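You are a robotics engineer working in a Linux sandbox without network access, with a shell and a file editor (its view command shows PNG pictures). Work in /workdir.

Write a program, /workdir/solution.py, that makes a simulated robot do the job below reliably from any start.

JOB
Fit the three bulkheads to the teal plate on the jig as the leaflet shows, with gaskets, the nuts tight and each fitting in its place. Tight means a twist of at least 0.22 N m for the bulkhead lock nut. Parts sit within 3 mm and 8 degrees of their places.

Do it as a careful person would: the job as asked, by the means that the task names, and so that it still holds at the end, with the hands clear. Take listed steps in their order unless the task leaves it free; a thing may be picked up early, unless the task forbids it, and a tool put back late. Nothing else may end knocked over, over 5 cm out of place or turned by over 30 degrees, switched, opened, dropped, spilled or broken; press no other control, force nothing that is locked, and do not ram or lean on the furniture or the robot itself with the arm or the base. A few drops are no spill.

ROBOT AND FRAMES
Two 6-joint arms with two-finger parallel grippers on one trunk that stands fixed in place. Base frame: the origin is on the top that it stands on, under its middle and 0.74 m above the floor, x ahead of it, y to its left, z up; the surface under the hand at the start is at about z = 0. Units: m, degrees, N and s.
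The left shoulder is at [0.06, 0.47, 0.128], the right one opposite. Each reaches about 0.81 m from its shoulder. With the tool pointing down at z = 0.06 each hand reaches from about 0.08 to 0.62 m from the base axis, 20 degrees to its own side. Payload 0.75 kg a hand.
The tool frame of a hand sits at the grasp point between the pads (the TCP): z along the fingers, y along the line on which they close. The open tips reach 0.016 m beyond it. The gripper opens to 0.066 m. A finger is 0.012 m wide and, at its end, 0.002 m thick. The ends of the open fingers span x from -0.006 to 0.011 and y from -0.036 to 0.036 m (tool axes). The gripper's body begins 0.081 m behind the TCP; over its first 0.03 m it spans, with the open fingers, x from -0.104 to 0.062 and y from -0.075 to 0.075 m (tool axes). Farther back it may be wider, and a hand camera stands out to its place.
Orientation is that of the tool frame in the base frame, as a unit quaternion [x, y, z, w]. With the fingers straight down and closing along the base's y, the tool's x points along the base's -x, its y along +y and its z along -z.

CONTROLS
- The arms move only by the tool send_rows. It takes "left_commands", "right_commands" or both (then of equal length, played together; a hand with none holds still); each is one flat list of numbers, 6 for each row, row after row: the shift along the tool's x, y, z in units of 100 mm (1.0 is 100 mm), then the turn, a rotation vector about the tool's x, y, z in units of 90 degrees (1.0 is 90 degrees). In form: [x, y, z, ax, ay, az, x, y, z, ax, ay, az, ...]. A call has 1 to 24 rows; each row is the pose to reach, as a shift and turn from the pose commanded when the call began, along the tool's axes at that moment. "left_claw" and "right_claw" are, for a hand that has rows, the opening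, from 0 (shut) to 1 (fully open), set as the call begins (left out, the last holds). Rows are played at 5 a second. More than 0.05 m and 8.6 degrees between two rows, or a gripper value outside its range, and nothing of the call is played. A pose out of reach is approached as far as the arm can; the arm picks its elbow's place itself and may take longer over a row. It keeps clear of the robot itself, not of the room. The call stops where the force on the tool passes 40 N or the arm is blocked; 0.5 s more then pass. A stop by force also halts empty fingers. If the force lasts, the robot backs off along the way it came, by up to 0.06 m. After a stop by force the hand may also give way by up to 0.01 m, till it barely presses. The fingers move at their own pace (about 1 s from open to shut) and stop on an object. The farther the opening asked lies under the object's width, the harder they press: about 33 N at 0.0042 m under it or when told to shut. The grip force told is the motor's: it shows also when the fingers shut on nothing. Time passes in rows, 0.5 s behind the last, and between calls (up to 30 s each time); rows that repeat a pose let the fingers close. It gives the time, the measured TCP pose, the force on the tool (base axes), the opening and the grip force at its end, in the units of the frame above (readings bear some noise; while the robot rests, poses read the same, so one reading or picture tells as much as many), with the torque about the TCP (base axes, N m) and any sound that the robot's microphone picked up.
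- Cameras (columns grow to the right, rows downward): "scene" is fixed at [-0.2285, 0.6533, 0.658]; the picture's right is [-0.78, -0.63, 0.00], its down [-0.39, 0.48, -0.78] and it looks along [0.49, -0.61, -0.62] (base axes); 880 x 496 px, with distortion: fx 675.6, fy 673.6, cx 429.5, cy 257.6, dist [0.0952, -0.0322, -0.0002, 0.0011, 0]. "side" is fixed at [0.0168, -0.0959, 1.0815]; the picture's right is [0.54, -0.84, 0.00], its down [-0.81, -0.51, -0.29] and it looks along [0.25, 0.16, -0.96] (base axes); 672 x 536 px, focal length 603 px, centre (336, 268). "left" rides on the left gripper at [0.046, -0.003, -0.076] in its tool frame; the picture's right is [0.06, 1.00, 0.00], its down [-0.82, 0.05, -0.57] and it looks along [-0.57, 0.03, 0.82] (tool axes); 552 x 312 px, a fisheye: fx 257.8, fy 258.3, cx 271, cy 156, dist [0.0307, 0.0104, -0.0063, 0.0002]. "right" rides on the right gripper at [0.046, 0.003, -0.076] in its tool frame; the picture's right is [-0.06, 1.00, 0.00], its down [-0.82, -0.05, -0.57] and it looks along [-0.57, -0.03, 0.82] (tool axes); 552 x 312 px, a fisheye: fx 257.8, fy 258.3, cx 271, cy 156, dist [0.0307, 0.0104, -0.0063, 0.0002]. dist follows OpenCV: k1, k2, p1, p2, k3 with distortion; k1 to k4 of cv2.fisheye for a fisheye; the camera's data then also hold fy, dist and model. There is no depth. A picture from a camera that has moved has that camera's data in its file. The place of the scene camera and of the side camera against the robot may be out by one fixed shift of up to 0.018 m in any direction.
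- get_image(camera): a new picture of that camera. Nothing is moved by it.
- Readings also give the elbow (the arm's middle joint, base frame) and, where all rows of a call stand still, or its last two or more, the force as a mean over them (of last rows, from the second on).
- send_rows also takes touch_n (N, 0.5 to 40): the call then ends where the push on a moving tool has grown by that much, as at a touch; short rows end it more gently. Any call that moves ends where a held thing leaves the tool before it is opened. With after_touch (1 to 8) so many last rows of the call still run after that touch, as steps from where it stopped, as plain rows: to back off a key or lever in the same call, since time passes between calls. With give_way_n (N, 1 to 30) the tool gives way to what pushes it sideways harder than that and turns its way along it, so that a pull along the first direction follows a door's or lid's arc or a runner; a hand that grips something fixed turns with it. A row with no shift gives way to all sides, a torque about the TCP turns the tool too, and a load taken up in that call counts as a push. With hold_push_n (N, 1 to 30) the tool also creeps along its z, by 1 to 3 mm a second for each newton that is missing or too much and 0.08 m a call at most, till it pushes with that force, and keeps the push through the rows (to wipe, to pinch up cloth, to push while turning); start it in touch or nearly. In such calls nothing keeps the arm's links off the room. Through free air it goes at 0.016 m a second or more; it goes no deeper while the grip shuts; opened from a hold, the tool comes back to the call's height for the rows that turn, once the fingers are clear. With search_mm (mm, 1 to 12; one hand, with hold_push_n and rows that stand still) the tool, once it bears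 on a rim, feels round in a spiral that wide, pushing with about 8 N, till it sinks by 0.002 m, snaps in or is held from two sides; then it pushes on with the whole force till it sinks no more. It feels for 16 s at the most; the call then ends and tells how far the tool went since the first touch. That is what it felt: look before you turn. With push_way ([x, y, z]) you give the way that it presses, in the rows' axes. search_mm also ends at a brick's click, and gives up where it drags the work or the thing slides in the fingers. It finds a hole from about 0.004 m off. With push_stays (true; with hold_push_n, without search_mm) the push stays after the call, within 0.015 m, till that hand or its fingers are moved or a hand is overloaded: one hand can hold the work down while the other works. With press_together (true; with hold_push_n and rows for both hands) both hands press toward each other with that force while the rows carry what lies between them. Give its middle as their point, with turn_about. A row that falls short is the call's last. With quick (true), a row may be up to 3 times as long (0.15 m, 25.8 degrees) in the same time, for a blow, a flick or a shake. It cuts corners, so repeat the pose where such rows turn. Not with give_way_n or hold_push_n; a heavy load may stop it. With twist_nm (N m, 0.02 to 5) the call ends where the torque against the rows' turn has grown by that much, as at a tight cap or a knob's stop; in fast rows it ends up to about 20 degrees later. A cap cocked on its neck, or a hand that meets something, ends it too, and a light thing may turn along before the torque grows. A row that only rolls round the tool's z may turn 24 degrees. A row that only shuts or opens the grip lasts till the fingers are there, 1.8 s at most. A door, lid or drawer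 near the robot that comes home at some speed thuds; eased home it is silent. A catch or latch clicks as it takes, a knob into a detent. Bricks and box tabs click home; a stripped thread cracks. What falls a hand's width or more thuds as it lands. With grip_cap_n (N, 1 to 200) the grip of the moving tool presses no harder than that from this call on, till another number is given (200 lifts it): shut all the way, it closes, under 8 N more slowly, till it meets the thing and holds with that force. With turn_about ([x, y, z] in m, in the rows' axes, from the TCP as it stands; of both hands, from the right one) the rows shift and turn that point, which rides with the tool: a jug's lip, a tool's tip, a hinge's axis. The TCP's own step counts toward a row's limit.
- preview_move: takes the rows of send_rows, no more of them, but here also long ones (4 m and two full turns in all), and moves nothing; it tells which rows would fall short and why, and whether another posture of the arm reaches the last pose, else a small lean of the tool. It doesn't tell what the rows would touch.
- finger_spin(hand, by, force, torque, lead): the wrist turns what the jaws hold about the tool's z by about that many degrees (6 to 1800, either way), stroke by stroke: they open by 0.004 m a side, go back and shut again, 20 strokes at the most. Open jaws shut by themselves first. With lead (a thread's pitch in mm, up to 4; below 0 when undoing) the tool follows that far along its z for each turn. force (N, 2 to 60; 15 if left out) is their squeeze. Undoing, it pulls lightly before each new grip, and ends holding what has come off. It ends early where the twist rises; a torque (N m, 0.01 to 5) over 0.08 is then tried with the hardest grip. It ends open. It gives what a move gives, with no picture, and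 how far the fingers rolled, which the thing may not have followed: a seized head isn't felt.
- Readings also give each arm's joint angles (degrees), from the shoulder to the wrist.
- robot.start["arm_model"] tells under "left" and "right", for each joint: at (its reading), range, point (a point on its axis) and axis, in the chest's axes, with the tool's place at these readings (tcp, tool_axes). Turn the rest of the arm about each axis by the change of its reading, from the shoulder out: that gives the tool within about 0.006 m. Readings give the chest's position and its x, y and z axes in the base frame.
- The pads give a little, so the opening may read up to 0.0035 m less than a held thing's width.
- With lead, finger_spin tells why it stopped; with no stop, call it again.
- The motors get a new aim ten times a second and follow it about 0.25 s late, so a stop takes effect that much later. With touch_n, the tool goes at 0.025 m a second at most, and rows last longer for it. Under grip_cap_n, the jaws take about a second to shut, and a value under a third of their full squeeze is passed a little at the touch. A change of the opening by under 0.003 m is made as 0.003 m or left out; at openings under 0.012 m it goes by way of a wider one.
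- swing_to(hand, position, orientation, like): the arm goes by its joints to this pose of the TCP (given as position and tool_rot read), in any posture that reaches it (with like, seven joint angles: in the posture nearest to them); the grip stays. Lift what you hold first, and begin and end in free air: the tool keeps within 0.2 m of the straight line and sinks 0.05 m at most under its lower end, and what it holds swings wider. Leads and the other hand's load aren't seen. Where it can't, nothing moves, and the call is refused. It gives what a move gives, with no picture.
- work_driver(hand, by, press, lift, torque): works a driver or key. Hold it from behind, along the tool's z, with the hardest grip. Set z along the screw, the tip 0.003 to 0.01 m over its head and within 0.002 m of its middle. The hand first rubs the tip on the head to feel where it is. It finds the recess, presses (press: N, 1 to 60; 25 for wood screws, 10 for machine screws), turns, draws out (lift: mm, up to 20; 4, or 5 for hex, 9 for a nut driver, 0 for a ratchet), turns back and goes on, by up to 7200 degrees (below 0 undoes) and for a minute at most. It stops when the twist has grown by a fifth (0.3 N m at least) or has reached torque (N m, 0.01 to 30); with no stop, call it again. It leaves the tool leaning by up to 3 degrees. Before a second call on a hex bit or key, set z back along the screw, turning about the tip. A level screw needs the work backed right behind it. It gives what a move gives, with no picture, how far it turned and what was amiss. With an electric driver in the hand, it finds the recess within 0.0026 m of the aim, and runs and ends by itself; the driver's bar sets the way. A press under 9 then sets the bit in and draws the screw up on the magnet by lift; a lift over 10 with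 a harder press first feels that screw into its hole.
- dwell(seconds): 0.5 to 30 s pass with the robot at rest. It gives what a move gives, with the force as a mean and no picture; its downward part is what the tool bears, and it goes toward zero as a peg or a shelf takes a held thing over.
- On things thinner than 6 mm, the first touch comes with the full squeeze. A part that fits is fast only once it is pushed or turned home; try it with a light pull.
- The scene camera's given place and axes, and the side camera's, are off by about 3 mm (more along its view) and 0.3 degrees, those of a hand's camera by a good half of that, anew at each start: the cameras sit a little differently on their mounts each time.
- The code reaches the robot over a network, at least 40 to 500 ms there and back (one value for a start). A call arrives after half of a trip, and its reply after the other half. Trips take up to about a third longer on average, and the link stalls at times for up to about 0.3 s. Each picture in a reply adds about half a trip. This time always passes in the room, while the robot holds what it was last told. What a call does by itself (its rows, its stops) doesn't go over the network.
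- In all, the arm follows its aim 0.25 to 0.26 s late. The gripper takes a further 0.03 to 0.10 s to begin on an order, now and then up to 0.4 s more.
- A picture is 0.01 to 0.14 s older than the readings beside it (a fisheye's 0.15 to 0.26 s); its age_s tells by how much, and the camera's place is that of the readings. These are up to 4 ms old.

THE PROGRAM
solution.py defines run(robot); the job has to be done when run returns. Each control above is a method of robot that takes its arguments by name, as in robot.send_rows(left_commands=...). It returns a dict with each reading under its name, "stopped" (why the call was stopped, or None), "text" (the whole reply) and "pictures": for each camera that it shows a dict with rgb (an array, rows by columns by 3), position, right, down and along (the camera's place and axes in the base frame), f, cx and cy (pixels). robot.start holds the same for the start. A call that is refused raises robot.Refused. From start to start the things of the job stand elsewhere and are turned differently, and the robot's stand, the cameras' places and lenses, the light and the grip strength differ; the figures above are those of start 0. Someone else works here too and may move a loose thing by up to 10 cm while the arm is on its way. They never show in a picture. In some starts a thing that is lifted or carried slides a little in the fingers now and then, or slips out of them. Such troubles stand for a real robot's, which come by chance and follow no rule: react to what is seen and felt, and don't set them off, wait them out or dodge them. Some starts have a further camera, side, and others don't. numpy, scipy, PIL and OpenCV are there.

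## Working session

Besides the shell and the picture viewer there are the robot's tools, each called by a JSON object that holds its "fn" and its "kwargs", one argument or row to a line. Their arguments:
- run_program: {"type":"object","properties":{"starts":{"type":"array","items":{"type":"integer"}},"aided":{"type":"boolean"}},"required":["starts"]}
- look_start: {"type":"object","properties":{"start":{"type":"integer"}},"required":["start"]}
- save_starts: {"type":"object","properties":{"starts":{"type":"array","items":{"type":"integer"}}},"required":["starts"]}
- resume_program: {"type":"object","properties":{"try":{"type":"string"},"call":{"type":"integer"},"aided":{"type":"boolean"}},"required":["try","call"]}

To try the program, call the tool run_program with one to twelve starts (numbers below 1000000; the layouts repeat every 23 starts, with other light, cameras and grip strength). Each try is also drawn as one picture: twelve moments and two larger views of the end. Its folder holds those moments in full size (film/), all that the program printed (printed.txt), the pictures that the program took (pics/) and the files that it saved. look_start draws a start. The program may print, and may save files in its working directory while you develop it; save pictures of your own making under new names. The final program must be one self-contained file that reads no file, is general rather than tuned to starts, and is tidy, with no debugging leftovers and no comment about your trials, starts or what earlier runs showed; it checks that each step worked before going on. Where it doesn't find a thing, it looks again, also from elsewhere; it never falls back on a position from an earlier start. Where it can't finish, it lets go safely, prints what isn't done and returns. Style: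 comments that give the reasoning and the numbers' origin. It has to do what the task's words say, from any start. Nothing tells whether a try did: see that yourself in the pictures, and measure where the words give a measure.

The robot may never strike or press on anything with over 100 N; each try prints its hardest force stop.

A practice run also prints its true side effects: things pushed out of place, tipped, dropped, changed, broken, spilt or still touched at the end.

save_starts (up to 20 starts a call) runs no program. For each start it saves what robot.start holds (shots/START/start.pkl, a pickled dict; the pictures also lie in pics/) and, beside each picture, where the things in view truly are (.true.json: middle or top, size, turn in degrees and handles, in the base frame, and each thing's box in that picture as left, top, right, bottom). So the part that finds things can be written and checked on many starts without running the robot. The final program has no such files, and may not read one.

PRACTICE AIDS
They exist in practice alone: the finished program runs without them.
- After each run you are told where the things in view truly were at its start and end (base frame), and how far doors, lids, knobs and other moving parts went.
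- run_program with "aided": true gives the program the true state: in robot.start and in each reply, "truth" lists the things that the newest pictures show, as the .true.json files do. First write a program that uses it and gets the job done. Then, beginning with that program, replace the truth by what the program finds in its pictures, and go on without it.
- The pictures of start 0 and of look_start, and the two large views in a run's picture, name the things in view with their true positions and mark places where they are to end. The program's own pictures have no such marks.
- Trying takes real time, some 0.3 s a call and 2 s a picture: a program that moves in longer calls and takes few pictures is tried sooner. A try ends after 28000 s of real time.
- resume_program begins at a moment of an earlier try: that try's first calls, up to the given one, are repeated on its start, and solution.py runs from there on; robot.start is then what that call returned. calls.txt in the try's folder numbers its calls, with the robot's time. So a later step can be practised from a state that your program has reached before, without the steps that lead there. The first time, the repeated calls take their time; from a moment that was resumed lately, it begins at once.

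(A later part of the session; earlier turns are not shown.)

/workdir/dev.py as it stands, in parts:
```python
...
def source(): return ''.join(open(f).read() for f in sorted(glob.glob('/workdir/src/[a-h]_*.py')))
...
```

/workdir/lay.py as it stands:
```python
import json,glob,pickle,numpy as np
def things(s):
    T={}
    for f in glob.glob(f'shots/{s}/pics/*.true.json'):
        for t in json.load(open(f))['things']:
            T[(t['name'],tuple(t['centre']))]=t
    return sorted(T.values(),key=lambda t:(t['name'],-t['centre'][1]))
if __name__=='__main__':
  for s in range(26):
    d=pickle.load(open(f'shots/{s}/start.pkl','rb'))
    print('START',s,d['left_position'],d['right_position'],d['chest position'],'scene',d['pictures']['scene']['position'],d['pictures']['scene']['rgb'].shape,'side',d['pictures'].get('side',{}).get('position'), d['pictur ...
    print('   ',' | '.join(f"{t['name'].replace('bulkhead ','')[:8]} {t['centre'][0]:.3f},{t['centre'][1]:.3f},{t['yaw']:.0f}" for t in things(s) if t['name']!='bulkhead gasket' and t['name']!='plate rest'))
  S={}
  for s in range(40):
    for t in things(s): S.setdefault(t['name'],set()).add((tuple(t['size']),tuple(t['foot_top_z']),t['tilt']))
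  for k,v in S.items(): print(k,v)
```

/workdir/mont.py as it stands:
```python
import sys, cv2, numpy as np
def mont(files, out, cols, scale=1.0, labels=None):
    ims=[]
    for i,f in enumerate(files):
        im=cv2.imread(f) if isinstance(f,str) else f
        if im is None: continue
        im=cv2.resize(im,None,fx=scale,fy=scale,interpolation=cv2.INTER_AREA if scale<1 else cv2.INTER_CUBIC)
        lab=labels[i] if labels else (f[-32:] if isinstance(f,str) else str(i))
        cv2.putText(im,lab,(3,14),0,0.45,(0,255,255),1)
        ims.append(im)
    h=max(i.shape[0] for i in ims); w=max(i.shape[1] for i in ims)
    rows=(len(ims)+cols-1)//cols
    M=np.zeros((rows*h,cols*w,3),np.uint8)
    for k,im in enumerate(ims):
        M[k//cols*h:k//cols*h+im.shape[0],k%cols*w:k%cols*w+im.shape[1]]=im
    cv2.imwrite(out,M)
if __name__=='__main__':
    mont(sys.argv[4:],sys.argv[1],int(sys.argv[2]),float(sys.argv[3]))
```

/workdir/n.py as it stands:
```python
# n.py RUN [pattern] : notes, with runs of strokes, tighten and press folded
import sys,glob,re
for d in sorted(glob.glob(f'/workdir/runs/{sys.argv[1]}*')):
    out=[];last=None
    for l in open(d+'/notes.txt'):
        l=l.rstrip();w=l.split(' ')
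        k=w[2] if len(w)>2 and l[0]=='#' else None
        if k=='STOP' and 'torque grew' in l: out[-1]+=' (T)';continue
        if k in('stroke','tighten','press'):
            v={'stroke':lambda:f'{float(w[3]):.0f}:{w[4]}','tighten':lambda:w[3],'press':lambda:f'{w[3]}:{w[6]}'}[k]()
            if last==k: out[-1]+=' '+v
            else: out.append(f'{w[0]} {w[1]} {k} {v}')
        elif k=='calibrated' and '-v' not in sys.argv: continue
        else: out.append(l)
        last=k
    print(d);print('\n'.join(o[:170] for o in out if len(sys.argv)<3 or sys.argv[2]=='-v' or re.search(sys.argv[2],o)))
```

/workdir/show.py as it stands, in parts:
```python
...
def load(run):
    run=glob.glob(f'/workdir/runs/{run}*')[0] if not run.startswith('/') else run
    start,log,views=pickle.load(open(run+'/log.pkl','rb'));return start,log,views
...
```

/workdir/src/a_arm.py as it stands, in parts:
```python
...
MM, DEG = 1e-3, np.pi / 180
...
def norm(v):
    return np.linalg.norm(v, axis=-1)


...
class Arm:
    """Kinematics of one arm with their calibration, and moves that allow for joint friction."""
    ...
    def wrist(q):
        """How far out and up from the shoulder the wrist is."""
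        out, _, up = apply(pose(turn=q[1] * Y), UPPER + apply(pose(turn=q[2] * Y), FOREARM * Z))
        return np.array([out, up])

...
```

```bash
cd /workdir; python n.py 027_start2 | cut -c1-150 | head -150
```

```text
/workdir/runs/027_start2
#45 p17 seen [] 14
#45 p17 == bulkhead 0
#45 p17 take bulkhead left True 1.97 [0.385 0.336 0.000] h-42/l0 [0.205 0.080 0.018] h-60/l0
#49 p18 closely ('bulkhead', np.float64(0.95)) [-0.173 0.529 0.073]
#51 p19 closely ('bulkhead', np.float64(0.89)) [-0.047 0.631 0.068]
#53 p19 gripped bulkhead 27.70 33.30 [-0.4 -0.8 0.2]
#55 p20 hold 0.77 0.86 [-1.7 0.0 0.8 0.1 -0.9 0.2]
#58 p21 line up 0.58 0.92 [1.6 -1.1 -18.4 -0.4 0.1 -0.0]
#60 p22 line up 0.59 0.92 [-0.7 0.2 1.2 -0.5 -0.1 -0.3]
#66 p23 line up 0.60 0.92 [0.1 -0.9 -0.1 -0.5 -0.1 0.0]
#69 p24 line up 0.60 0.92 [-0.6 0.2 -0.4 -0.4 -0.1 0.1]
#82 p25 line up 0.64 0.92 [0.9 -0.5 -0.6 -0.4 0.0 0.3]
#87 p25 press 0:4.7 0:0.5
#89 p25 inserted 0.54
#93 p26 at seat [9.4 7.4 7.4 4.8 4.7 0.0]
#93 p26 placed bulkhead 0.94 [0.4 -0.1 -0.1 -1.5 -0.3 0.3]
#93 p26 TRUE bulkhead [0.209, 0.085, 0.034] tilt 0 yaw -30.0
#93 p26 == bulkhead 1
#93 p26 take bulkhead left True 1.94 [0.154 0.305 -0.000] h-58/l0 [0.205 -0.005 0.018] h-60/l0
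#96 p27 closely ('bulkhead', np.float64(0.93)) [1.2 -0.1 0.1]
#98 p28 closely
#98 p28 LOST bulkhead [0.155 0.305 0.016]
#105 p30 seen [] 13
#105 p30 take bulkhead left True 1.94 [0.074 0.299 0.000] h-70/l0 [0.205 -0.005 0.018] h-75/l0
#108 p31 closely ('bulkhead', np.float64(0.9)) [-0.154 0.664 0.065]
#110 p32 closely ('bulkhead', np.float64(0.8)) [-0.140 0.558 0.049]
#115 p32 gripped bulkhead 27.20 33.20 [-0.5 -0.5 -0.5]
#117 p33 hold 0.31 0.87 [-1.3 -0.1 0.8 0.2 -0.4 0.5]
#120 p34 line up 0.56 0.74 [-1.4 -0.6 -20.2 -0.3 0.0 0.2]
#127 p35 line up 0.58 0.74 [0.7 0.7 -0.3 -0.5 -0.3 -0.0]
#134 p36 line up 0.58 0.74 [-0.1 0.1 -1.4 -0.5 -0.3 0.1]
#135 p36 press 0:3.8 0:0.8
#137 p36 inserted 0.80
#141 p37 at seat [9.5 7.6 7.8 5.9 4.2 0.0]
#141 p37 placed bulkhead 0.95 [0.1 -0.3 0.1 -1.1 -0.5 0.3]
#141 p37 TRUE bulkhead [0.208, -0.001, 0.034] tilt 0 yaw 150.0
#141 p37 == bulkhead 2
#141 p37 take bulkhead left True 1.61 [0.118 0.140 0.000] h-59/l15 [0.204 -0.090 0.018] h-90/l15
#143 p38 closely ('bulkhead', np.float64(0.89)) [0.9 1.6 -0.1]
#145 p39 closely ('bulkhead', np.float64(0.86)) [0.026 0.477 -0.073]
#149 p39 gripped bulkhead 28.10 32.60 [0.2 -0.8 -0.2]
#151 p40 hold 0.36 0.59 [-1.1 -0.1 0.6 0.5 -2.2 1.1]
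#155 p41 line up 0.61 0.58 [-0.9 -0.2 -20.2 -0.2 -0.1 0.0]
#161 p42 line up 0.65 0.58 [0.1 -0.6 -1.3 -0.3 -0.0 -0.0]
#163 p43 line up 0.57 0.58 [0.1 0.9 -0.2 -0.2 0.1 0.0]
#171 p44 line up 0.65 0.58 [-0.2 -0.3 -0.1 -0.9 -0.1 -0.3]
#172 p44 press 0:5.6 0:2.5 0:1.5 5:0.1
#176 p44 inserted 0.09
#180 p45 at seat [8.6 8.0 8.9 4.0 2.7 0.0]
#180 p45 placed bulkhead 0.86 [0.0 0.1 -0.7 -0.1 0.1 -0.0]
#180 p45 TRUE bulkhead [0.208, -0.001, 0.034] tilt 0 yaw 150.0
#180 p45 == gasket 0
#180 p45 take gasket left True 1.94 [0.307 0.060 0.017] h-93/l0 [0.206 0.080 0.026] h-76/l0
#183 p46 closely ('gasket', np.float64(0.68)) [0.524 0.687 0.115]
#185 p47 closely ('gasket', np.float64(0.74)) [-0.026 0.671 0.175]
#188 p47 gripped gasket 6.70 33.30 [0.6 -0.4 -0.6]
#190 p48 hold 0.28 0.87 [1.3 0.0 0.9 -0.0 -0.7 -0.0]
#193 p49 line up 0.63 0.65 [1.2 0.1 -19.8 0.0 -0.0 0.0]
#197 p50 line up 0.64 0.65 [-0.0 0.6 0.3 0.1 0.1 0.4]
#201 p51 line up 0.61 0.65 [-0.3 -0.1 0.7 0.1 0.3 0.1]
#215 p51 press 0:22.3 0:20.9 5:18.6 10:15.0 10:11.0 10:6.2 10:-0.8
#222 p51 pushed -0.80
#225 p52 at seat [3.7 3.6 4.2 4.3 0.0 0.0]
#225 p52 placed gasket 0.37 [-0.3 0.6 0.9 -0.9 -0.5 -0.0]
#225 p52 TRUE gasket [0.207, 0.086, 0.028] tilt 0 yaw -66.0
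#225 p52 == gasket 1
#225 p52 take gasket right True 1.88 [0.304 -0.010 0.017] h87/l0 [0.205 -0.005 0.026] h89/l0
#230 p53 closely ('gasket', np.float64(0.71)) [0.6 2.3 0.0]
#232 p54 closely ('gasket', np.float64(0.69)) [-0.110 -0.084 0.036]
#237 p54 gripped gasket 6.70 33.00 [0.3 0.2 -1.5]
#239 p55 hold 0.13 0.93 [0.9 -0.1 -0.0 0.3 -0.6 0.0]
#242 p56 line up 0.51 0.77 [-0.3 4.6 -19.4 0.1 -0.3 0.0]
#248 p57 line up 0.57 0.77 [-0.4 -0.3 -0.0 -0.4 0.2 0.1]
#270 p57 press 0:22.3 0:20.6 5:18.3 10:17.9 15:9.8 15:0.1
#276 p57 pushed 0.12
#279 p58 at seat [5.2 0.0 0.0 0.0 0.0 0.0]
#279 p58 placed gasket 0.52 [-0.4 -0.6 -0.2 0.3 0.3 0.0]
#279 p58 TRUE gasket [0.207, -0.001, 0.028] tilt 0 yaw -95.0
#279 p58 == gasket 2
#279 p58 take gasket right True 1.95 [0.301 -0.078 0.017] h87/l0 [0.205 -0.090 0.026] h75/l0
#282 p59 closely ('gasket', np.float64(0.68)) [0.2 -1.9 -0.0]
#284 p60 closely ('gasket', np.float64(0.67)) [-0.3 -0.9 0.2]
#294 p60 gripped gasket 6.80 32.90 [-0.3 0.5 0.5]
#296 p61 hold 0.31 0.94 [0.6 -0.1 0.3 0.1 -0.3 0.0]
#299 p62 line up 0.58 0.78 [-0.8 0.5 -23.9 0.1 0.0 -0.0]
#307 p63 line up 0.58 0.78 [0.6 0.4 -0.5 -0.1 -0.2 -0.0]
#309 p64 line up 0.55 0.78 [0.4 -0.4 -0.7 -0.2 -0.3 -0.0]
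#314 p64 press 0:22.9 0:20.3 0:19.5 5:15.1 5:12.0 5:8.7 5:5.4 5:0.4
#322 p64 pushed 0.36
#326 p65 at seat [2.5 3.5 0.0 0.0 0.0 0.0]
#326 p65 placed gasket 0.25 [0.4 0.1 -1.1 0.2 0.3 -0.0]
#329 p66 at seat [3.8 0.0 0.0 0.0 0.0 0.0]
#329 p66 placed gasket 0.38 [0.5 -0.0 0.5 0.2 0.9 -0.0]
#329 p66 TRUE gasket [0.208, -0.086, 0.028] tilt 0 yaw -109.0
#329 p66 == plate 1
#329 p66 take plate left True 1.93 [0.248 0.301 0.020] h-91/l0 [0.205 -0.005 0.030] h-91/l0
#335 p67 closely ('plate', np.float64(0.82)) [1.3 1.5 -0.0]
#337 p68 closely ('plate', np.float64(0.87)) [-0.448 -0.244 -0.078]
#340 p68 gripped plate 57.40 33.30 [-0.3 0.2 0.5]
#342 p69 hold 0.75 0.90 [-0.9 0.1 0.5 0.0 0.0 0.1]
#347 p71 line up 0 0.86 [1.1 0.8 -18.9 -0.1 -0.0 0.2]
#352 p72 line up 0 0.86 [-0.4 0.3 -0.7 -0.5 -0.2 0.1]
#353 p72 press 0:19.3 0:13.7 0:7.3 0:1.5 0:-0.2
#358 p72 inserted -0.21
#363 p73 at seat [9.5 9.4 9.4 3.4 3.2 0.0]
#363 p73 placed plate 0.95 [-0.1 0.4 0.3 -0.2 -0.0 -0.0]
#363 p73 TRUE plate [0.208, 0.001, 0.034] tilt 0 yaw -90.0
#363 p73 == nut 0
#363 p73 take nut right False 1.93 [-0.022 -0.222 0.000] h105/l0 [0.105 0.030 0.000] h45/l0
#368 p74 closely ('nut', np.float64(0.87)) [1.1 -0.6 0.1]
#370 p75 closely ('nut', np.float64(0.8)) [0.237 -0.402 0.096]
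#373 p75 gripped nut 39.70 33.50 [0.092 0.102 -0.035]
#375 p76 hold 0.64 0.84 [0.2 -0.1 -0.6 0.0 -1.1 0.0]
#379 p77 line up 0 0.82 [-0.8 -0.3 -29.7 -0.6 -0.2 0.2]
#393 p78 line up 0 0.82 [0.3 0.3 2.2 -0.3 -0.2 -0.2]
#394 p78 press 0:10.8 0:6.9 0:6.6
#397 p78 inserted 6.56
#402 p78 stroke 170:0.04 339:0.08 509:0.04 679:0.03 849:0.04 1018:0.09 1187:0.04 1357:0.03 1526:0.01 1696:0.04 1865:0.08 (T) 1912:-0.26
#465 p78 tighten 0.16 0.22 0.26 0.22 0.29 0.31 0.32 0.33 0.35 0.35 0.40
#480 p79 at seat [4.2 9.2 8.9 6.5 2.6 0.0]
#480 p79 placed nut 0.92 [0.8 0.4 6.0 0.4 -1.6 0.2]
#482 p80 at seat [4.0 9.2 9.2 9.2 4.0 0.0]
#482 p80 placed nut 0.92 [0.7 0.2 5.4 0.4 -0.3 0.0] (T)
#492 p81 stroke 48:-0.23
#507 p81 tighten 0.04 0.01 -0.05 0.02 0.07 0.01 0.01 0.01 0.00 0.01 0.02 0.04 0.02 0.04
#521 p81 stroke 218:0.04 (T) 226:-0.27
#550 p81 tighten 0.22 0.32 0.36 0.42
#558 p82 at seat [3.6 7.7 7.7 7.9 4.4 0.0]
#558 p82 placed nut 0.79 [1.1 -0.6 10.5 1.1 -5.9 -5.9]
#560 p83 at seat [4.1 9.3 9.4 9.5 4.2 0.0]
#560 p83 placed nut 0.95 [2.2 0.4 6.9 2.8 -1.3 -0.9] (T)
#565 p84 stroke 47:-0.14
#580 p84 tighten 0.16 0.20 0.22 0.24 0.30 0.19 0.26 0.29 0.31 0.35 0.40
#595 p85 at seat [2.8 7.7 7.6 4.6 4.8 0.0]
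#595 p85 placed nut 0.77 [1.5 0.5 6.3 -0.1 -9.0 0.4]
#597 p86 at seat [3.6 9.2 9.2 8.9 2.7 0.0]
#597 p86 placed nut 0.92 [1.8 0.9 5.4 2.2 -2.5 -0.1] (T)
#603 p87 stroke 44:-0.03
#618 p87 tighten 0.16 0.17 0.22 0.22 0.21 0.30 0.29 0.32 0.33 0.38
#632 p88 at seat [2.2 8.4 8.3 8.3 5.4 0.0]
#632 p88 placed nut 0.84 [3.0 -0.4 7.0 1.0 -4.7 -0.4]
#634 p89 at seat [4.0 9.4 9.3 5.2 4.5 0.0]
#634 p89 placed nut 0.94 [3.0 0.2 5.6 2.1 -3.6 -0.0] (T)
#640 p90 stroke 41:0.06
#655 p90 tighten 0.31 0.35 0.47
#662 p91 at seat [4.1 7.9 7.5 2.6 4.5 0.0]
#662 p91 placed nut 0.79 [1.4 0.4 6.9 -1.2 -9.0 0.5]
#664 p92 at seat [3.7 9.5 9.6 9.5 3.0 0.0]
#664 p92 placed nut 0.96 [1.9 0.9 5.6 2.0 -2.3 0.1] (T)
```

```bash
cd /workdir && ls runs/027_start9 | head -30; tail -5 runs/027_start9/printed.txt runs/027_start12/printed.txt; tail -3 runs/027_start9/calls.txt runs/027_start12/calls.txt | cut -c1-200
```

```text
calls.txt
ck132.pkl
ck1425.pkl
ck165.pkl
ck202.pkl
ck243.pkl
ck274.pkl
ck362.pkl
ck45.pkl
ck500.pkl
ck567.pkl
ck676.pkl
ck70.pkl
ck739.pkl
ck99.pkl
film
film.png
log.pkl
notes.txt
pics
printed.txt
solution.pytail: option used in invalid context -- 5
tail: option used in invalid context -- 3
```

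```bash
cd /workdir && for d in runs/027_*; do echo $d; ls -l --time-style=full-iso $d | awk '{print $7,$9}' | sort | sed -n '2p;$p'; cat $d/printed.txt | tail -n 4; tail -n 2 $d/calls.txt | cut -c1-200; ls $d/pics | wc -l; done; df -h . | tail -1; free -g | head -2
```

```text
runs/027_start12
00:00:00.000000000 calls.txt
04:08:54.895521072 film
771 1740.9 s send_rows
772 1741.3 s get_image
560
runs/027_start15
00:00:00.000000000 calls.txt
04:16:26.591540124 film
ALL DONE
790 1562.0 s send_rows
791 1566.4 s send_rows
244
runs/027_start2
00:00:00.000000000 calls.txt
04:33:50.079584136 film
FAILED the nut could not be fitted
1296 2154.2 s send_rows
1297 2157.6 s send_rows
406
runs/027_start9
00:00:00.000000000 calls.txt
04:33:32.371583389 film
FAILED the valve could not be fitted
1424 2738.8 s send_rows
1425 2741.7 s send_rows
838
/dev/vda        252G  4.3G   77G   6% /
               total        used        free      shared  buff/cache   available
Mem:               3           0           3           0           0           3
```

```bash
cd /workdir && python n.py 027_start12 | cut -c1-150 | grep -v 'line up\|closely\|hold' | tail -n 40
```

```text
#146 p39 at seat [9.4 7.5 7.8 5.1 5.2 0.0]
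#146 p39 placed bulkhead 0.94 [-0.0 0.5 -0.0 1.3 -1.2 0.3]
#146 p39 TRUE bulkhead [0.208, -0.234, 0.034] tilt 0 yaw -90.0
#146 p39 == gasket 0
#146 p39 take gasket right True 1.94 [0.318 -0.083 0.017] h89/l0 [0.210 -0.068 0.026] h90/l0
#157 p41 gripped gasket 6.90 21.90 [-0.464 0.391 -0.030]
#180 p47 press 0:21.6 0:18.6 0:17.2 5:12.3 5:7.5 5:3.9 5:3.4 10:2.5 15:-1.6
#189 p47 pushed -1.63
#192 p48 at seat [4.5 0.0 0.0 0.0 0.0 0.0]
#192 p48 placed gasket 0.45 [0.2 -0.3 0.7 0.4 0.1 -0.0]
#192 p48 TRUE gasket [0.208, -0.065, 0.028] tilt 0 yaw -91.0
#192 p48 == gasket 1
#192 p48 take gasket right True 1.97 [0.317 -0.153 0.017] h89/l0 [0.210 -0.152 0.026] h75/l0
#201 p50 gripped gasket 6.70 22.00 [0.260 -0.127 0.163]
#214 p53 press 0:22.3 0:20.2 5:15.1 5:10.0 5:4.6 5:-0.2
#220 p53 pushed -0.22
#224 p54 at seat [3.4 0.0 3.3 0.0 0.0 0.0]
#224 p54 placed gasket 0.34 [0.6 0.0 0.2 -0.7 0.1 0.0]
#224 p54 TRUE gasket [0.209, -0.151, 0.028] tilt 0 yaw -109.0
#224 p54 == gasket 2
#224 p54 TROUBLE found no gasket that can be taken
#265 p72 seen [] 9
#265 p72 take gasket right True 1.76 [0.316 -0.222 0.017] h-91/l0 [0.209 -0.237 0.026] h60/l0
#274 p74 gripped gasket 6.90 21.90 [-0.1 0.4 -0.3]
#292 p77 press 0:22.2 0:19.9 5:17.3 5:17.1 10:16.9 15:8.7
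#298 p77 STOP send_rows stopped in row 3 (right hand): the force on the tool passed its limit at 40 N (the readings are from after the stop); the comm
#298 p77 TROUBLE the right arm was stopped
#342 p95 seen ['gasket'] 8
#386 p113 seen ['gasket'] 8
#429 p131 seen ['gasket'] 8
#429 p131 TROUBLE found no gasket that can be taken
#475 p149 seen ['gasket'] 7
#516 p167 seen ['gasket'] 7
#559 p185 seen ['gasket'] 7
#559 p185 TROUBLE found no gasket that can be taken
#604 p203 seen ['gasket'] 7
#645 p221 seen ['gasket'] 9
#685 p239 seen ['gasket'] 9
#685 p239 TROUBLE found no gasket that can be taken
#728 p257 seen ['gasket'] 9
```

```bash
cd /workdir && python n.py 027_start2 | cut -c1-150 | tail -n +151 | grep -v 'at seat' | head -70; cat show.py; python show.py 027_start2 73,77,78,79,80,82 1 3 - g
```

```text
#669 p93 stroke 38:-0.04
#684 p93 tighten 0.28 0.33 0.50
#691 p94 placed nut 0.86 [3.0 -0.5 6.8 0.8 -2.1 0.1]
#693 p95 placed nut 0.96 [3.1 0.3 6.3 2.7 -2.3 0.1]
#693 p95 take nut left True 1.80 [0.208 0.081 0.044] h-15/l4 [0.205 0.081 0.038] h-75/l0
#695 p96 closely ('nut', np.float64(0.67)) [1.4 -1.1 0.3]
#697 p97 closely ('nut', np.float64(0.66)) [0.7 0.1 -0.7]
#703 p97 gripped nut 39.30 33.00 [0.7 0.7 -0.3]
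#705 p98 hold 0.46 0.62 [-0.1 0.1 0.9 -0.0 1.6 -0.0]
#707 p99 hold 0.49 0.81 [0.2 -0.0 -0.4 -0.0 7.1 0.0]
#707 p99 line up 0.33 0.81 [-0.4 -1.3 -17.9 -6.8 -3.5 0.2]
#713 p100 line up 0.33 0.81 [-0.4 -0.1 -0.3 0.1 0.0 0.3]
#714 p100 press 0:9.8 0:4.9 0:2.4 0:2.4
#718 p100 inserted 2.43 (T)
#722 p100 stroke 9:-0.26
#737 p100 tighten -0.11 -0.05 0.01 0.09 0.13 0.24 0.29 0.24 0.30 0.34 0.35 0.32 0.28 0.27
#751 p100 STOP send_rows stopped in row 8 (left hand): the held thing left the tool; the commanded pose is now the measured one
#751 p100 stroke 87:-0.03
#766 p100 tighten 0.16 0.16 0.28 0.16 0.29 0.15 0.16 0.33 0.32 0.30 0.30 0.37
#782 p101 placed nut 0.72 [-0.6 -1.0 2.8 0.7 -1.6 -0.0]
#784 p102 placed nut 0.85 [-1.7 -1.4 3.8 6.4 -7.0 0.6] (T)
#789 p103 stroke 24:-0.22
#792 p103 tighten 0.01 0.07 0.07 0.04 0.11 0.02 0.18 0.31 0.43
#805 p104 placed nut 0.78 [-0.3 -0.2 3.1 0.3 -1.8 -0.0]
#807 p105 placed nut 0.87 [-0.0 -0.0 4.4 2.2 -10.2 -0.3] (T)
#815 p106 stroke 31:-0.12
#818 p106 tighten 0.05 0.01 0.03 0.29 0.20 0.23 0.25 0.28 0.32 0.31 0.33 0.37
#834 p107 placed nut 0.74 [4.3 -0.3 5.9 -0.8 -6.2 -0.8]
#836 p108 placed nut 0.84 [5.0 0.5 6.1 0.7 -9.6 -2.1]
#836 p108 take nut left True 1.90 [0.210 0.081 0.044] h163/l10 [0.205 0.081 0.038] h-75/l0
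#839 p109 closely
#839 p109 LOST nut [0.209 0.081 0.052]
#843 p111 seen ['nut'] 5
#849 p114 seen ['nut'] 5
#890 p132 seen ['nut'] 5
#935 p150 seen ['nut'] 5
#979 p168 seen ['nut'] 5
#979 p168 take nut right False 1.60 [0.213 -0.352 0.000] h45/l0 [0.075 0.090 0.000] h75/l0
#982 p169 closely ('nut', np.float64(0.93)) [0.3 -0.7 0.0]
#984 p170 closely ('nut', np.float64(0.81)) [-0.511 0.190 0.059]
#986 p170 gripped nut 38.80 32.50 [-0.4 -0.1 -0.5]
#988 p171 hold 0.79 0.90 [0.1 0.1 0.1 0.1 -0.8 -0.0]
#992 p172 line up 0 0.68 [1.3 0.4 -23.1 -0.1 0.2 -0.3]
#1006 p173 line up 0 0.68 [-0.2 -1.6 -4.7 -0.7 0.7 -0.1]
#1019 p174 line up 0 0.68 [-0.8 -1.1 -7.6 -0.5 0.2 0.1]
#1032 p175 line up 0 0.68 [-1.6 0.4 -3.9 -0.5 0.3 0.1]
#1045 p176 line up 0 0.68 [-0.2 -0.9 -1.0 -0.5 0.7 -0.2]
#1058 p176 press 0:18.0
#1059 p176 inserted 17.98
#1061 p177 hold 0.23 0.92 [-0.1 -0.3 -1.2 0.1 1.9 0.0]
#1061 p177 line up 0 0.92 [-0.7 -0.5 -26.0 1.8 0.7 -0.1]
#1075 p178 line up 0 0.92 [-1.5 -0.4 -3.1 0.0 0.9 -0.1]
#1088 p179 line up 0 0.92 [-0.9 -0.7 -0.8 -0.4 0.5 0.0]
#1101 p180 line up 0 0.92 [-0.9 0.1 -1.2 -0.1 0.6 -0.1]
#1114 p181 line up 0 0.92 [0.8 -0.1 0.2 0.1 0.7 -0.1]
#1117 p181 press 0:14.9
#1118 p181 inserted 14.87
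#1120 p182 line up 0 0.75 [0.8 -0.4 -15.9 0.5 -0.1 -0.0]
#1134 p183 line up 0 0.75 [-1.3 1.4 0.5 -0.3 0.7 0.0]
#1147 p184 line up 0 0.75 [-0.4 -0.1 -2.0 0.4 -0.0 -0.3]
#1148 p184 press 0:17.4
#1149 p184 inserted 17.42
#1151 p185 line up 0 0.66 [0.9 1.2 -18.5 0.6 -0.1 -0.1]
#1165 p186 line up 0 0.66 [0.2 -0.7 -0.2 -0.3 1.0 0.1]
#1178 p187 line up 0 0.66 [0.1 0.7 -2.5 0.0 0.1 -0.1]
#1191 p188 line up 0 0.66 [-1.0 0.8 -1.1 -0.5 0.6 -0.3]
#1204 p189 line up 0 0.66 [-1.7 -0.5 -0.2 -0.1 1.1 0.1]
#1217 p189 press 0:16.3
#1218 p189 inserted 16.31
#1221 p190 hold 0.55 0.88 [-0.1 0.2 -0.4 0.0 -4.5 -0.0]
# show.py RUN idx,idx,... [scale] [cols] [crop x0,y0,x1,y1] 
from dev import *
exec(source())
def load(run):
    run=glob.glob(f'/workdir/runs/{run}*')[0] if not run.startswith('/') else run
    start,log,views=pickle.load(open(run+'/log.pkl','rb'));return start,log,views
def view_of(start,log,entry):
    call,name,q,gap,snap=entry[:5]
    a=Arm(types.SimpleNamespace(start=start),name);a.gap=gap;pic=log[call-1][2]['pictures'][name]
    a.mount=inverse(a.chain(a.q)[0])@camera_pose(start['pictures'][name])
    if name not in MOUNTS.setdefault(id(start),{}):
        a.given_mount=a.mount;a.gap=OPEN;Scene.find_mount(View(start['pictures'][name],a,a.q,a.mount));MOUNTS[id(start)][name]=a.mount;a.gap=gap
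    a.mount=entry[5] if len(entry)>5 else MOUNTS[id(start)][name]
    v=View(pic,a,q,a.mount);parts=[];v.truth=log[call-1][2].get('truth')
    if snap:
        v.T=snap[0]
        for k,T,sc in snap[1]: p=Part(k,T);p.score=sc;parts.append(p)
    return v,parts
MOUNTS={}
if __name__=='__main__':
    start,log,views=load(sys.argv[1]);ims=[];sc=float(sys.argv[3]) if len(sys.argv)>3 else 1
    idx=[int(i) for i in sys.argv[2].split(',')]
    for i in idx:
        v,parts=view_of(start,log,views[i])
        if 'g' in sys.argv[6:]: v.light=v.light**.55
        im=draw(v,parts if 'r' not in sys.argv[6:] else [],scale=sc,text=False)
        if len(sys.argv)>5 and sys.argv[5]!='-': x0,y0,x1,y1=[int(int(z)*sc) for z in sys.argv[5].split(',')];im=im[y0:y1,x0:x1].copy()
        ims.append(im)
    mont(ims,'v/a.png',int(sys.argv[4]) if len(sys.argv)>4 else 3,1,[str(i) for i in idx])
```

View /workdir/v/a.png

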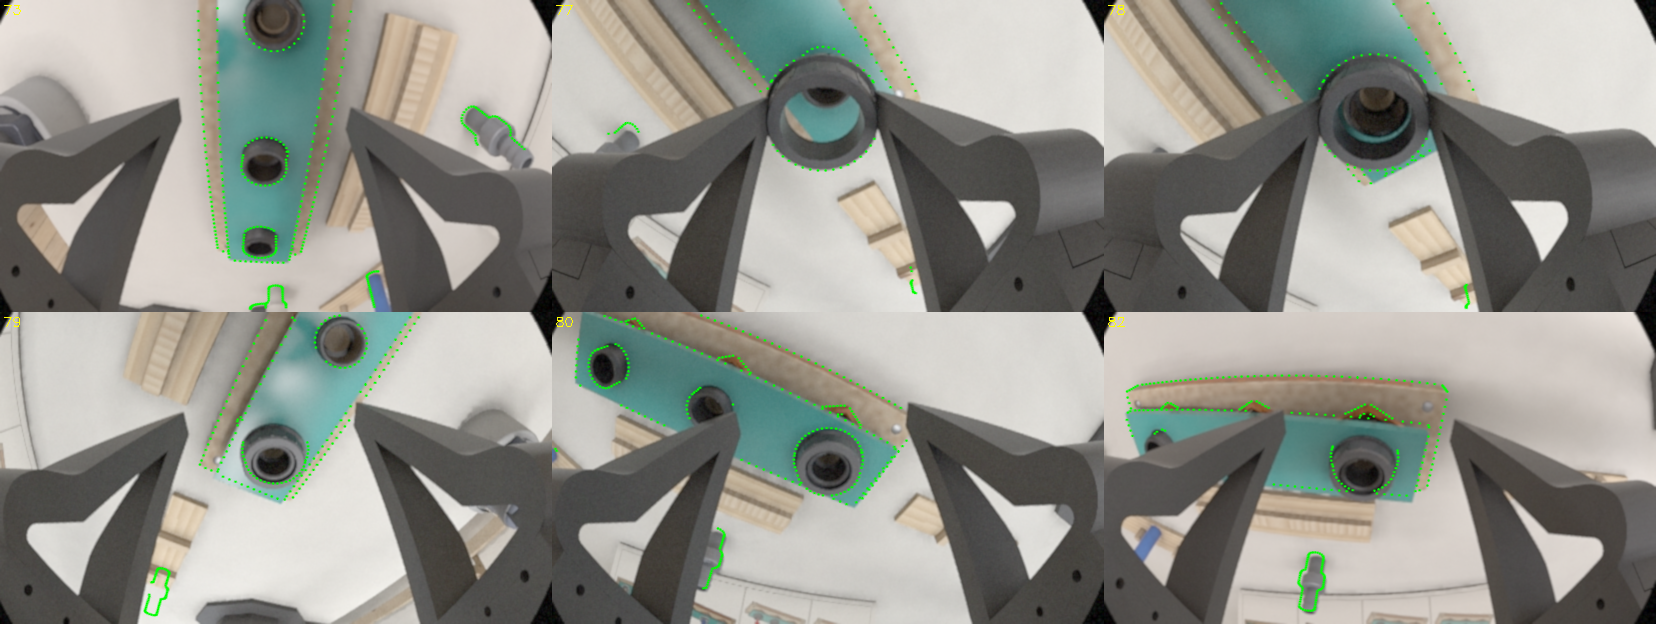

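```bash
cd /workdir && cat > t17.py <<'E'
import pickle,sys,glob,numpy as np
np.set_printoptions(precision=1,suppress=True,linewidth=200)
run=glob.glob(f'runs/{sys.argv[1]}*')[0];a,b=int(sys.argv[2]),int(sys.argv[3]);h=sys.argv[4];base=int(sys.argv[5]) if len(sys.argv)>5 else 0
start,log,views=pickle.load(open(run+'/log.pkl','rb'))
for i in range(a,b):
    name,k,r=log[i-base-1]
    if name=='get_image':
        print(i,'img',[(t['name'][-8:],t['centre'],t.get('yaw'),t.get('tilt')) for t in r.get('truth',[]) if abs(t['centre'][0]-.2)<.05 and len(sys.argv)>6 and abs(t['centre'][1]-float(sys.argv[6]))<.03]);continue
    if isinstance(r,str): print(i,r);continue
    c=np.array(k.get(h+'_commands',[0]*6)).reshape(-1,6)
    print(i,len(c),'cmd',(c[-1]*[100,100,100,90,90,90]),k.get(h+'_claw','') and round(k[h+'_claw'],2),'pos',np.array(r[h+'_position'])*1e3,'F',np.array(r[h+'_contact_force']).round().astype(int),'tq',r[h+'_torque'][2],'gap',round(r[h+'_finger_gap']*1e3,1),'T' if r['stopped'] else '')
E
python t17.py 027_start2 390 481 right 0 0.085 | cut -c1-330
```

```text
390 3 cmd [-0.  -0.   0.5 -0.   0.1 -0.1]  pos [201.9  90.   76.5] F [2 5 0] tq 0.01 gap 39.7 
391 3 cmd [ 0.  -0.1  0.2 -0.1 -0.  -0.1]  pos [202.8  90.9  75. ] F [ 6 21  3] tq 0.01 gap 39.7 
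392 3 cmd [-0.  -0.  -0.2 -0.1 -0.1 -0.1]  pos [201.8  90.6  74.5] F [-3 -8 -3] tq -0.05 gap 39.7 
393 img [('d gasket', [0.207, 0.086, 0.028], -66.0, 0), ('bulkhead', [0.208, 0.086, 0.034], -30.0, 0), ('lock nut', [0.208, 0.084, 0.059], -27.0, 1)]
394 3 cmd [ 0.1 -0.1  7.2  0.4  0.3  0.2]  pos [201.7  93.2  71.5] F [ 3 10  6] tq -0.03 gap 39.7 
395 3 cmd [ 0.  -0.1  3.   0.  -0.   0. ]  pos [202.4  92.4  67.6] F [ -3 -11  -3] tq -0.02 gap 39.7 
396 3 cmd [ 0.  -0.1  3.9  0.  -0.   0. ]  pos [202.   92.9  67.3] F [ 5 22  9] tq -0.01 gap 39.7 
397 3 cmd [-1.7  1.  -4.7 -0.2 -0.5  0. ]  pos [202.1  92.7  69.3] F [ -6 -22  -6] tq -0.04 gap 39.7 
398 10 cmd [ -0.   -0.   -0.   -0.   -0.  -98.1] 0.76 pos [201.9  93.5  70.7] F [ -6 -19  -4] tq -0.08 gap 49.8 
399 8 cmd [-0.   2.6 -0.2  0.5  0.9  0.1]  pos [200.7  91.1  69.6] F [ -6 -20  -5] tq 0.02 gap 49.8 
400 3 cmd [-0.   0.  -0.  -0.1  0.1  0. ]  pos [200.3  89.9  64.4] F [ 3 13  0] tq 0.01 gap 49.8 
401 3 cmd [ 0.  -0.   0.   0.1 -0.1 -0. ]  pos [200.4  90.3  67.4] F [ 4 17  2] tq -0.01 gap 49.8 
402 14 cmd [  0.   0.   0.   0.   0. 170.] 0.0 pos [200.5  92.   67.3] F [ 6 22  3] tq 0.04 gap 40.3 
403 13 cmd [  -0.   -0.   -0.   -0.   -0. -170.] 0.76 pos [201.5  92.5  73.1] F [3 9 4] tq -0.05 gap 50.3 
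404 4 cmd [ 0.   0.   0.9 -0.   0.   0. ]  pos [200.9  89.3  65. ] F [2 9 0] tq 0.02 gap 50.3 
405 3 cmd [ 0.1 -0.   0.1  0.1  0.1 -0. ]  pos [200.9  90.4  65.6] F [-2 -8 -4] tq -0.01 gap 50.3 
406 3 cmd [-0.1 -0.  -0.   0.1 -0.  -0. ]  pos [200.8  89.5  63.4] F [ 6 22  3] tq -0.02 gap 50.3 
407 4 cmd [ 0.   0.  -0.  -0.2 -0.1  0. ]  pos [201.5  90.1  67. ] F [-1 -5 -3] tq 0.01 gap 50.3 
408 14 cmd [  0.   0.   0.   0.   0. 170.] 0.0 pos [201.3  90.9  71.6] F [ 7 23  8] tq 0.08 gap 39.5 
409 13 cmd [  -0.   -0.   -0.   -0.   -0. -170.] 0.76 pos [201.6  91.3  74.2] F [ -5 -24  -4] tq -0.02 gap 49.6 
410 3 cmd [ 0.   0.   0.9  0.   0.  -0.1]  pos [201.9  90.3  67.1] F [ -5 -16  -4] tq -0.01 gap 49.6 
411 3 cmd [ 0.   0.1 -0.   0.  -0.  -0. ]  pos [200.9  90.4  66.7] F [0 4 0] tq -0.02 gap 49.6 
412 3 cmd [-0.  -0.   0.  -0.2  0.  -0.1]  pos [201.3  90.2  67.7] F [ -4 -17  -5] tq -0.02 gap 49.6 
413 3 cmd [ 0.   0.  -0.  -0.1  0.  -0. ]  pos [200.7  89.4  64.1] F [ 6 20  2] tq -0.01 gap 49.6 
414 3 cmd [-0.  -0.   0.1  0.  -0.   0.1]  pos [201.3  89.9  66.2] F [ 5 18  4] tq 0.0 gap 49.6 
415 14 cmd [  0.   0.   0.   0.   0. 170.] 0.0 pos [201.5  91.3  72. ] F [0 5 2] tq 0.04 gap 44.5 
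416 13 cmd [  -0.   -0.   -0.   -0.   -0. -170.] 0.76 pos [201.6  91.3  71.8] F [0 2 0] tq 0.01 gap 50.3 
417 4 cmd [ 0.  -0.   0.9  0.2 -0.   0.3]  pos [200.7  90.5  65.4] F [ -4 -15  -5] tq -0.06 gap 50.5 
418 14 cmd [  0.   0.   0.   0.   0. 170.] 0.0 pos [203.1  91.4  68.1] F [ 4 14  3] tq 0.03 gap 45.2 
419 13 cmd [  -0.   -0.   -0.   -0.   -0. -170.] 0.76 pos [202.9  90.7  66.2] F [0 2 0] tq -0.03 gap 50.3 
420 3 cmd [ 0.   0.   0.9 -0.1  0.1 -0.1]  pos [200.9  90.7  64.2] F [ -4 -17  -4] tq 0.0 gap 50.3 
421 23 cmd [  0.   0.   0.   0.   0. 170.] 0.0 pos [202.5  91.3  64.9] F [1 2 1] tq 0.04 gap 44.1 
422 13 cmd [  -0.   -0.   -0.   -0.   -0. -170.] 0.76 pos [202.5  89.8  62.1] F [ -2 -10  -4] tq -0.02 gap 50.2 
423 3 cmd [ 0.   0.1  1.7 -0.   0.1  0.2]  pos [200.2  91.8  65.3] F [ 4 16  3] tq -0.01 gap 50.2 
424 3 cmd [-0.   0.  -0.8 -0.2  0.  -0. ]  pos [200.   91.   64.8] F [0 2 0] tq 0.02 gap 50.2 
425 3 cmd [-0.  -0.1  0.   0.  -0.   0. ]  pos [200.8  91.   61.3] F [ 5 16  2] tq 0.03 gap 50.2 
426 3 cmd [ 0.   0.1  0.  -0.1  0.   0. ]  pos [200.6  90.3  62.3] F [ 0 -3 -2] tq 0.06 gap 50.2 
427 23 cmd [  0.   0.   0.   0.   0. 170.] 0.0 pos [200.3  92.   62.9] F [-3 -9 -5] tq 0.09 gap 40.5 
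428 13 cmd [  -0.   -0.   -0.   -0.   -0. -170.] 0.76 pos [201.6  89.6  62.7] F [ -4 -15  -5] tq -0.01 gap 50.3 
429 23 cmd [  0.   0.   0.   0.   0. 170.] 0.0 pos [199.9  92.1  66.8] F [ -5 -18  -6] tq 0.04 gap 39.1 
430 13 cmd [  -0.   -0.   -0.   -0.   -0. -170.] 0.76 pos [200.5  90.9  62. ] F [ 5 20  2] tq -0.03 gap 50.2 
431 23 cmd [  0.   0.   0.   0.   0. 170.] 0.0 pos [202.6  91.5  67.7] F [ -4 -16  -5] tq 0.03 gap 40.5 
432 13 cmd [  -0.   -0.   -0.   -0.   -0. -170.] 0.76 pos [201.9  91.3  67.5] F [-1 -4 -1] tq -0.05 gap 50.3 
433 5 cmd [ 0.  -0.   1.5  0.4 -0.2  0.3]  pos [203.7  91.1  62.8] F [ 2 10  1] tq 0.01 gap 50.3 
434 3 cmd [ 0.  -0.  -0.1 -0.1 -0.1  0. ]  pos [203.   90.8  61.2] F [ 6 25  6] tq 0.02 gap 50.5 
435 3 cmd [-0.  -0.   0.2  0.1 -0.  -0.1]  pos [202.6  90.   62.5] F [ -4 -14  -4] tq -0.05 gap 50.3 
436 3 cmd [ 0.   0.  -0.2 -0.  -0.   0.1]  pos [200.9  91.2  62.6] F [ 4 17  4] tq -0.02 gap 50.3 
437 3 cmd [-0.   0.  -0.   0.   0.2  0.2]  pos [200.9  89.8  63.2] F [ -5 -18  -4] tq 0.01 gap 50.3 
438 3 cmd [-0.   0.   0.1 -0.   0.1 -0. ]  pos [201.   90.8  61.9] F [1 8 1] tq -0.06 gap 50.3 
439 23 cmd [  0.   0.   0.   0.   0. 170.] 0.0 pos [201.1  91.6  68. ] F [-1 -4  0] tq 0.01 gap 44.1 
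440 13 cmd [  -0.   -0.   -0.   -0.   -0. -170.] 0.76 pos [201.   90.1  62. ] F [-3 -3 -3] tq -0.02 gap 50.0 
441 23 cmd [  0.   0.   0.   0.   0. 170.] 0.0 pos [200.5  90.9  64.5] F [2 7 1] tq 0.04 gap 39.1 
442 13 cmd [  -0.   -0.   -0.   -0.   -0. -170.] 0.76 pos [200.9  90.8  66.9] F [ -3 -11  -2] tq -0.03 gap 50.2 
443 3 cmd [ 0.  -0.  -0.   0.  -0.2  0.3]  pos [200.1  90.2  61.7] F [ 6 23  5] tq -0.06 gap 50.2 
444 3 cmd [-0.  -0.  -0.4  0.1 -0.   0.1]  pos [200.3  90.3  61.4] F [ 3 13  2] tq -0.02 gap 50.2 
445 23 cmd [  0.   0.   0.   0.   0. 170.] 0.0 pos [202.1  90.6  64. ] F [ 2  5 -1] tq 0.08 gap 44.1 
446 13 cmd [  -0.   -0.   -0.   -0.   -0. -170.] 0.76 pos [201.9  91.5  67.8] F [3 9 2] tq -0.03 gap 50.0 
447 3 cmd [ 0.   0.   0.4 -0.1  0.   0.2]  pos [199.9  89.7  62. ] F [ -4 -14  -4] tq -0.03 gap 50.0 
448 3 cmd [-0.  -0.  -0.7  0.2  0.1  0. ]  pos [200.5  90.2  63.2] F [ -5 -16  -5] tq -0.03 gap 50.0 
449 3 cmd [ 0.   0.   0.7 -0.1 -0.   0. ]  pos [201.7  91.   62.2] F [ 0  3 -1] tq 0.03 gap 50.0 
450 23 cmd [  0.   0.   0.   0.   0. 170.] 0.0 pos [203.3  90.5  64. ] F [1 3 3] tq -0.26 gap 39.7 T
451 8 cmd [ -0.  -0.  -0.  -0.  -0. -48.] 0.76 pos [204.   91.3  64.4] F [ 0 -1  0] tq 0.0 gap 49.8 
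452 3 cmd [ -2.4  -2.5 -13.    1.6  -0.4  -0.7]  pos [199.6  94.2  70.3] F [ 4 18  0] tq -0.03 gap 49.8 
453 4 cmd [-0.  0.  0. -0.  0. -0.]  pos [200.3  91.4  65.2] F [ 7 26  2] tq -0.03 gap 49.8 
454 4 cmd [-0.  0.  0. -0.  0. -0.]  pos [200.5  92.3  63.6] F [ 7 25  2] tq -0.01 gap 49.8 
455 4 cmd [-0.  -0.  -0.1  0.3 -0.   0. ]  pos [201.7  90.8  66.4] F [-1 -6 -5] tq -0.06 gap 49.8 
456 4 cmd [ 0.   0.   0.1 -0.3  0.  -0. ]  pos [201.   93.3  71.3] F [ 1  1 -2] tq -0.03 gap 49.8 
457 4 cmd [-0.  0.  0. -0.  0. -0.]  pos [202.2  93.6  68.9] F [ 4 14  1] tq -0.02 gap 49.8 
458 4 cmd [-0.  0.  0. -0.  0. -0.]  pos [201.   92.6  68.3] F [-2 -9 -5] tq -0.02 gap 49.8 
459 3 cmd [-0.  0.  0. -0.  0. -0.]  pos [201.5  93.7  68.3] F [ -3 -11  -4] tq -0.03 gap 49.8 
460 4 cmd [-0.  0.  0. -0.  0. -0.]  pos [201.9  91.4  61.7] F [ 8 27  2] tq 0.01 gap 49.8 
461 4 cmd [-0.  -0.1 -0.3  0.3 -0.   0. ]  pos [201.4  91.   63.8] F [-2 -5 -6] tq -0.02 gap 49.8 
462 4 cmd [ 0.   0.   0.2  0.1 -0.  -0. ]  pos [201.7  91.4  65.9] F [ 3  8 -2] tq -0.06 gap 49.8 
463 4 cmd [-0.   0.   0.1 -0.4  0.  -0. ]  pos [201.2  92.   69.6] F [-2 -6 -4] tq -0.07 gap 49.8 
464 6 cmd [0. 0. 0. 0. 0. 0.] 0.0 pos [200.7  92.2  71. ] F [ -4 -17  -1] tq -0.06 gap 39.1 
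465 5 cmd [0. 0. 0. 0. 0. 2.]  pos [200.9  92.9  72.3] F [ -3 -16  -6] tq 0.16 gap 39.1 
466 5 cmd [0. 0. 0. 0. 0. 2.]  pos [201.9  93.3  72.5] F [3 6 0] tq 0.22 gap 39.1 
467 4 cmd [0. 0. 0. 0. 0. 1.]  pos [201.9  93.1  72.8] F [ 0 -5 -3] tq 0.26 gap 39.0 
468 4 cmd [0. 0. 0. 0. 0. 1.]  pos [202.2  93.1  72.9] F [ 3  4 -1] tq 0.22 gap 39.0 
469 4 cmd [0. 0. 0. 0. 0. 1.]  pos [202.2  93.1  73. ] F [ -2 -12  -6] tq 0.29 gap 39.0 
470 4 cmd [0. 0. 0. 0. 0. 1.]  pos [202.4  93.3  73.2] F [ -2 -11  -4] tq 0.31 gap 38.8 
471 4 cmd [0. 0. 0. 0. 0. 1.]  pos [202.4  93.3  73.2] F [ 4 12  2] tq 0.32 gap 38.8 
472 4 cmd [0. 0. 0. 0. 0. 1.]  pos [202.5  93.2  73.2] F [ 5 12  1] tq 0.33 gap 38.8 
473 4 cmd [0. 0. 0. 0. 0. 1.]  pos [202.9  92.9  72.2] F [ 6 20  3] tq 0.35 gap 38.8 
474 4 cmd [0. 0. 0. 0. 0. 1.]  pos [203.   92.8  72.2] F [ 3  6 -1] tq 0.35 gap 38.8 
475 4 cmd [0. 0. 0. 0. 0. 1.]  pos [203.1  92.7  72.3] F [4 7 0] tq 0.4 gap 38.8 
476 3 cmd [ 0.  0.  0. -0.  0.  0.] 0.79 pos [202.2  93.   72.2] F [ 2  6 -1] tq 0.03 gap 51.7 
477 6 cmd [ -1.   -3.8 -35.7   1.2  -0.5  -1.1]  pos [202.1  95.2 104.4] F [ 3  8 -1] tq 0.06 gap 51.7 
478 1 cmd [0 0 0 0 0 0]  pos [202.3  95.7 104.2] F [ 6 20  5] tq 0.02 gap 51.7 
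479 10 cmd [ 45.   27.8 -14.   -2.    1.5  27.6] 1.0 pos [227.   47.3 122.8] F [ -7 -20  -6] tq -0.02 gap 65.7 
480 img [('d gasket', [0.21, 0.085, 0.034], -140.0, 2), ('bulkhead', [0.209, 0.085, 0.04], -103.0, 2), ('lock nut', [0.209, 0.085, 0.051], -106.0, 2)]
```

```bash
cd /workdir && cat > t18.py <<'E'
import pickle,sys,glob,numpy as np
from dev import *
exec(source())
rows=[]
for run in sorted(glob.glob('runs/02[0-9]*')):
    try: start,log,views=pickle.load(open(run+'/log.pkl','rb'))
    except Exception as e: continue
    prev={}
    for name,k,r in log:
        if isinstance(r,str) or name=='get_image': continue
        for h in('left','right'):
            p=np.array(r[h+'_position']);c=np.array(k.get(h+'_commands',[1]*6)).reshape(-1,6)
            if h in prev and not c[:,:5].any() and c[-1,5]<-1 and not r['stopped']:
                q=np.delete(r[h+'_joint angles'],2)*DEG;rows.append((run[5:],h,norm(Arm.wrist(q))*1e3,q[2]/DEG,*(p-prev[h])*1e3))
            prev[h]=p
    del log
import collections
G=collections.defaultdict(list)
for r in rows: G[(int(r[2]//8*8),r[0],r[1])].append(r[3:])
for k in sorted(G): a=np.array(G[k]);print(k,len(a),'elbow',a[:,0].mean().round(),'rms',np.sqrt((a[:,1:]**2).mean(0)).round(1))
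E
python t18.py
```

```text
(384, '027_start15', 'right') 4 elbow 111.0 rms [2.1 0.4 0.3]
(392, '027_start15', 'right') 3 elbow 110.0 rms [2.1 0.5 0.2]
(400, '023_start1', 'left') 1 elbow 107.0 rms [0.6 0.  0.1]
(408, '023_start1', 'left') 2 elbow 106.0 rms [2.1 1.2 0.5]
(416, '024_start1', 'left') 6 elbow 103.0 rms [0.6 0.4 0.2]
(424, '022_start1', 'right') 7 elbow 101.0 rms [0.7 0.6 0.2]
(424, '024_start1', 'right') 6 elbow 102.0 rms [0.5 1.8 0.4]
(432, '027_start2', 'left') 2 elbow 98.0 rms [0.4 0.2 0.1]
(448, '027_start2', 'left') 7 elbow 95.0 rms [1.1 0.6 0.6]
(456, '027_start15', 'right') 5 elbow 91.0 rms [2.4 0.3 0.5]
(464, '027_start15', 'right') 2 elbow 90.0 rms [2.  0.2 0.4]
(496, '024_start1', 'right') 4 elbow 79.0 rms [1.3 0.9 0.4]
(504, '024_start1', 'right') 3 elbow 78.0 rms [1.3 1.2 1. ]
(536, '027_start15', 'right') 6 elbow 65.0 rms [1.1 0.5 0.5]
(584, '027_start2', 'right') 12 elbow 40.0 rms [0.6 1.1 3.3]
```

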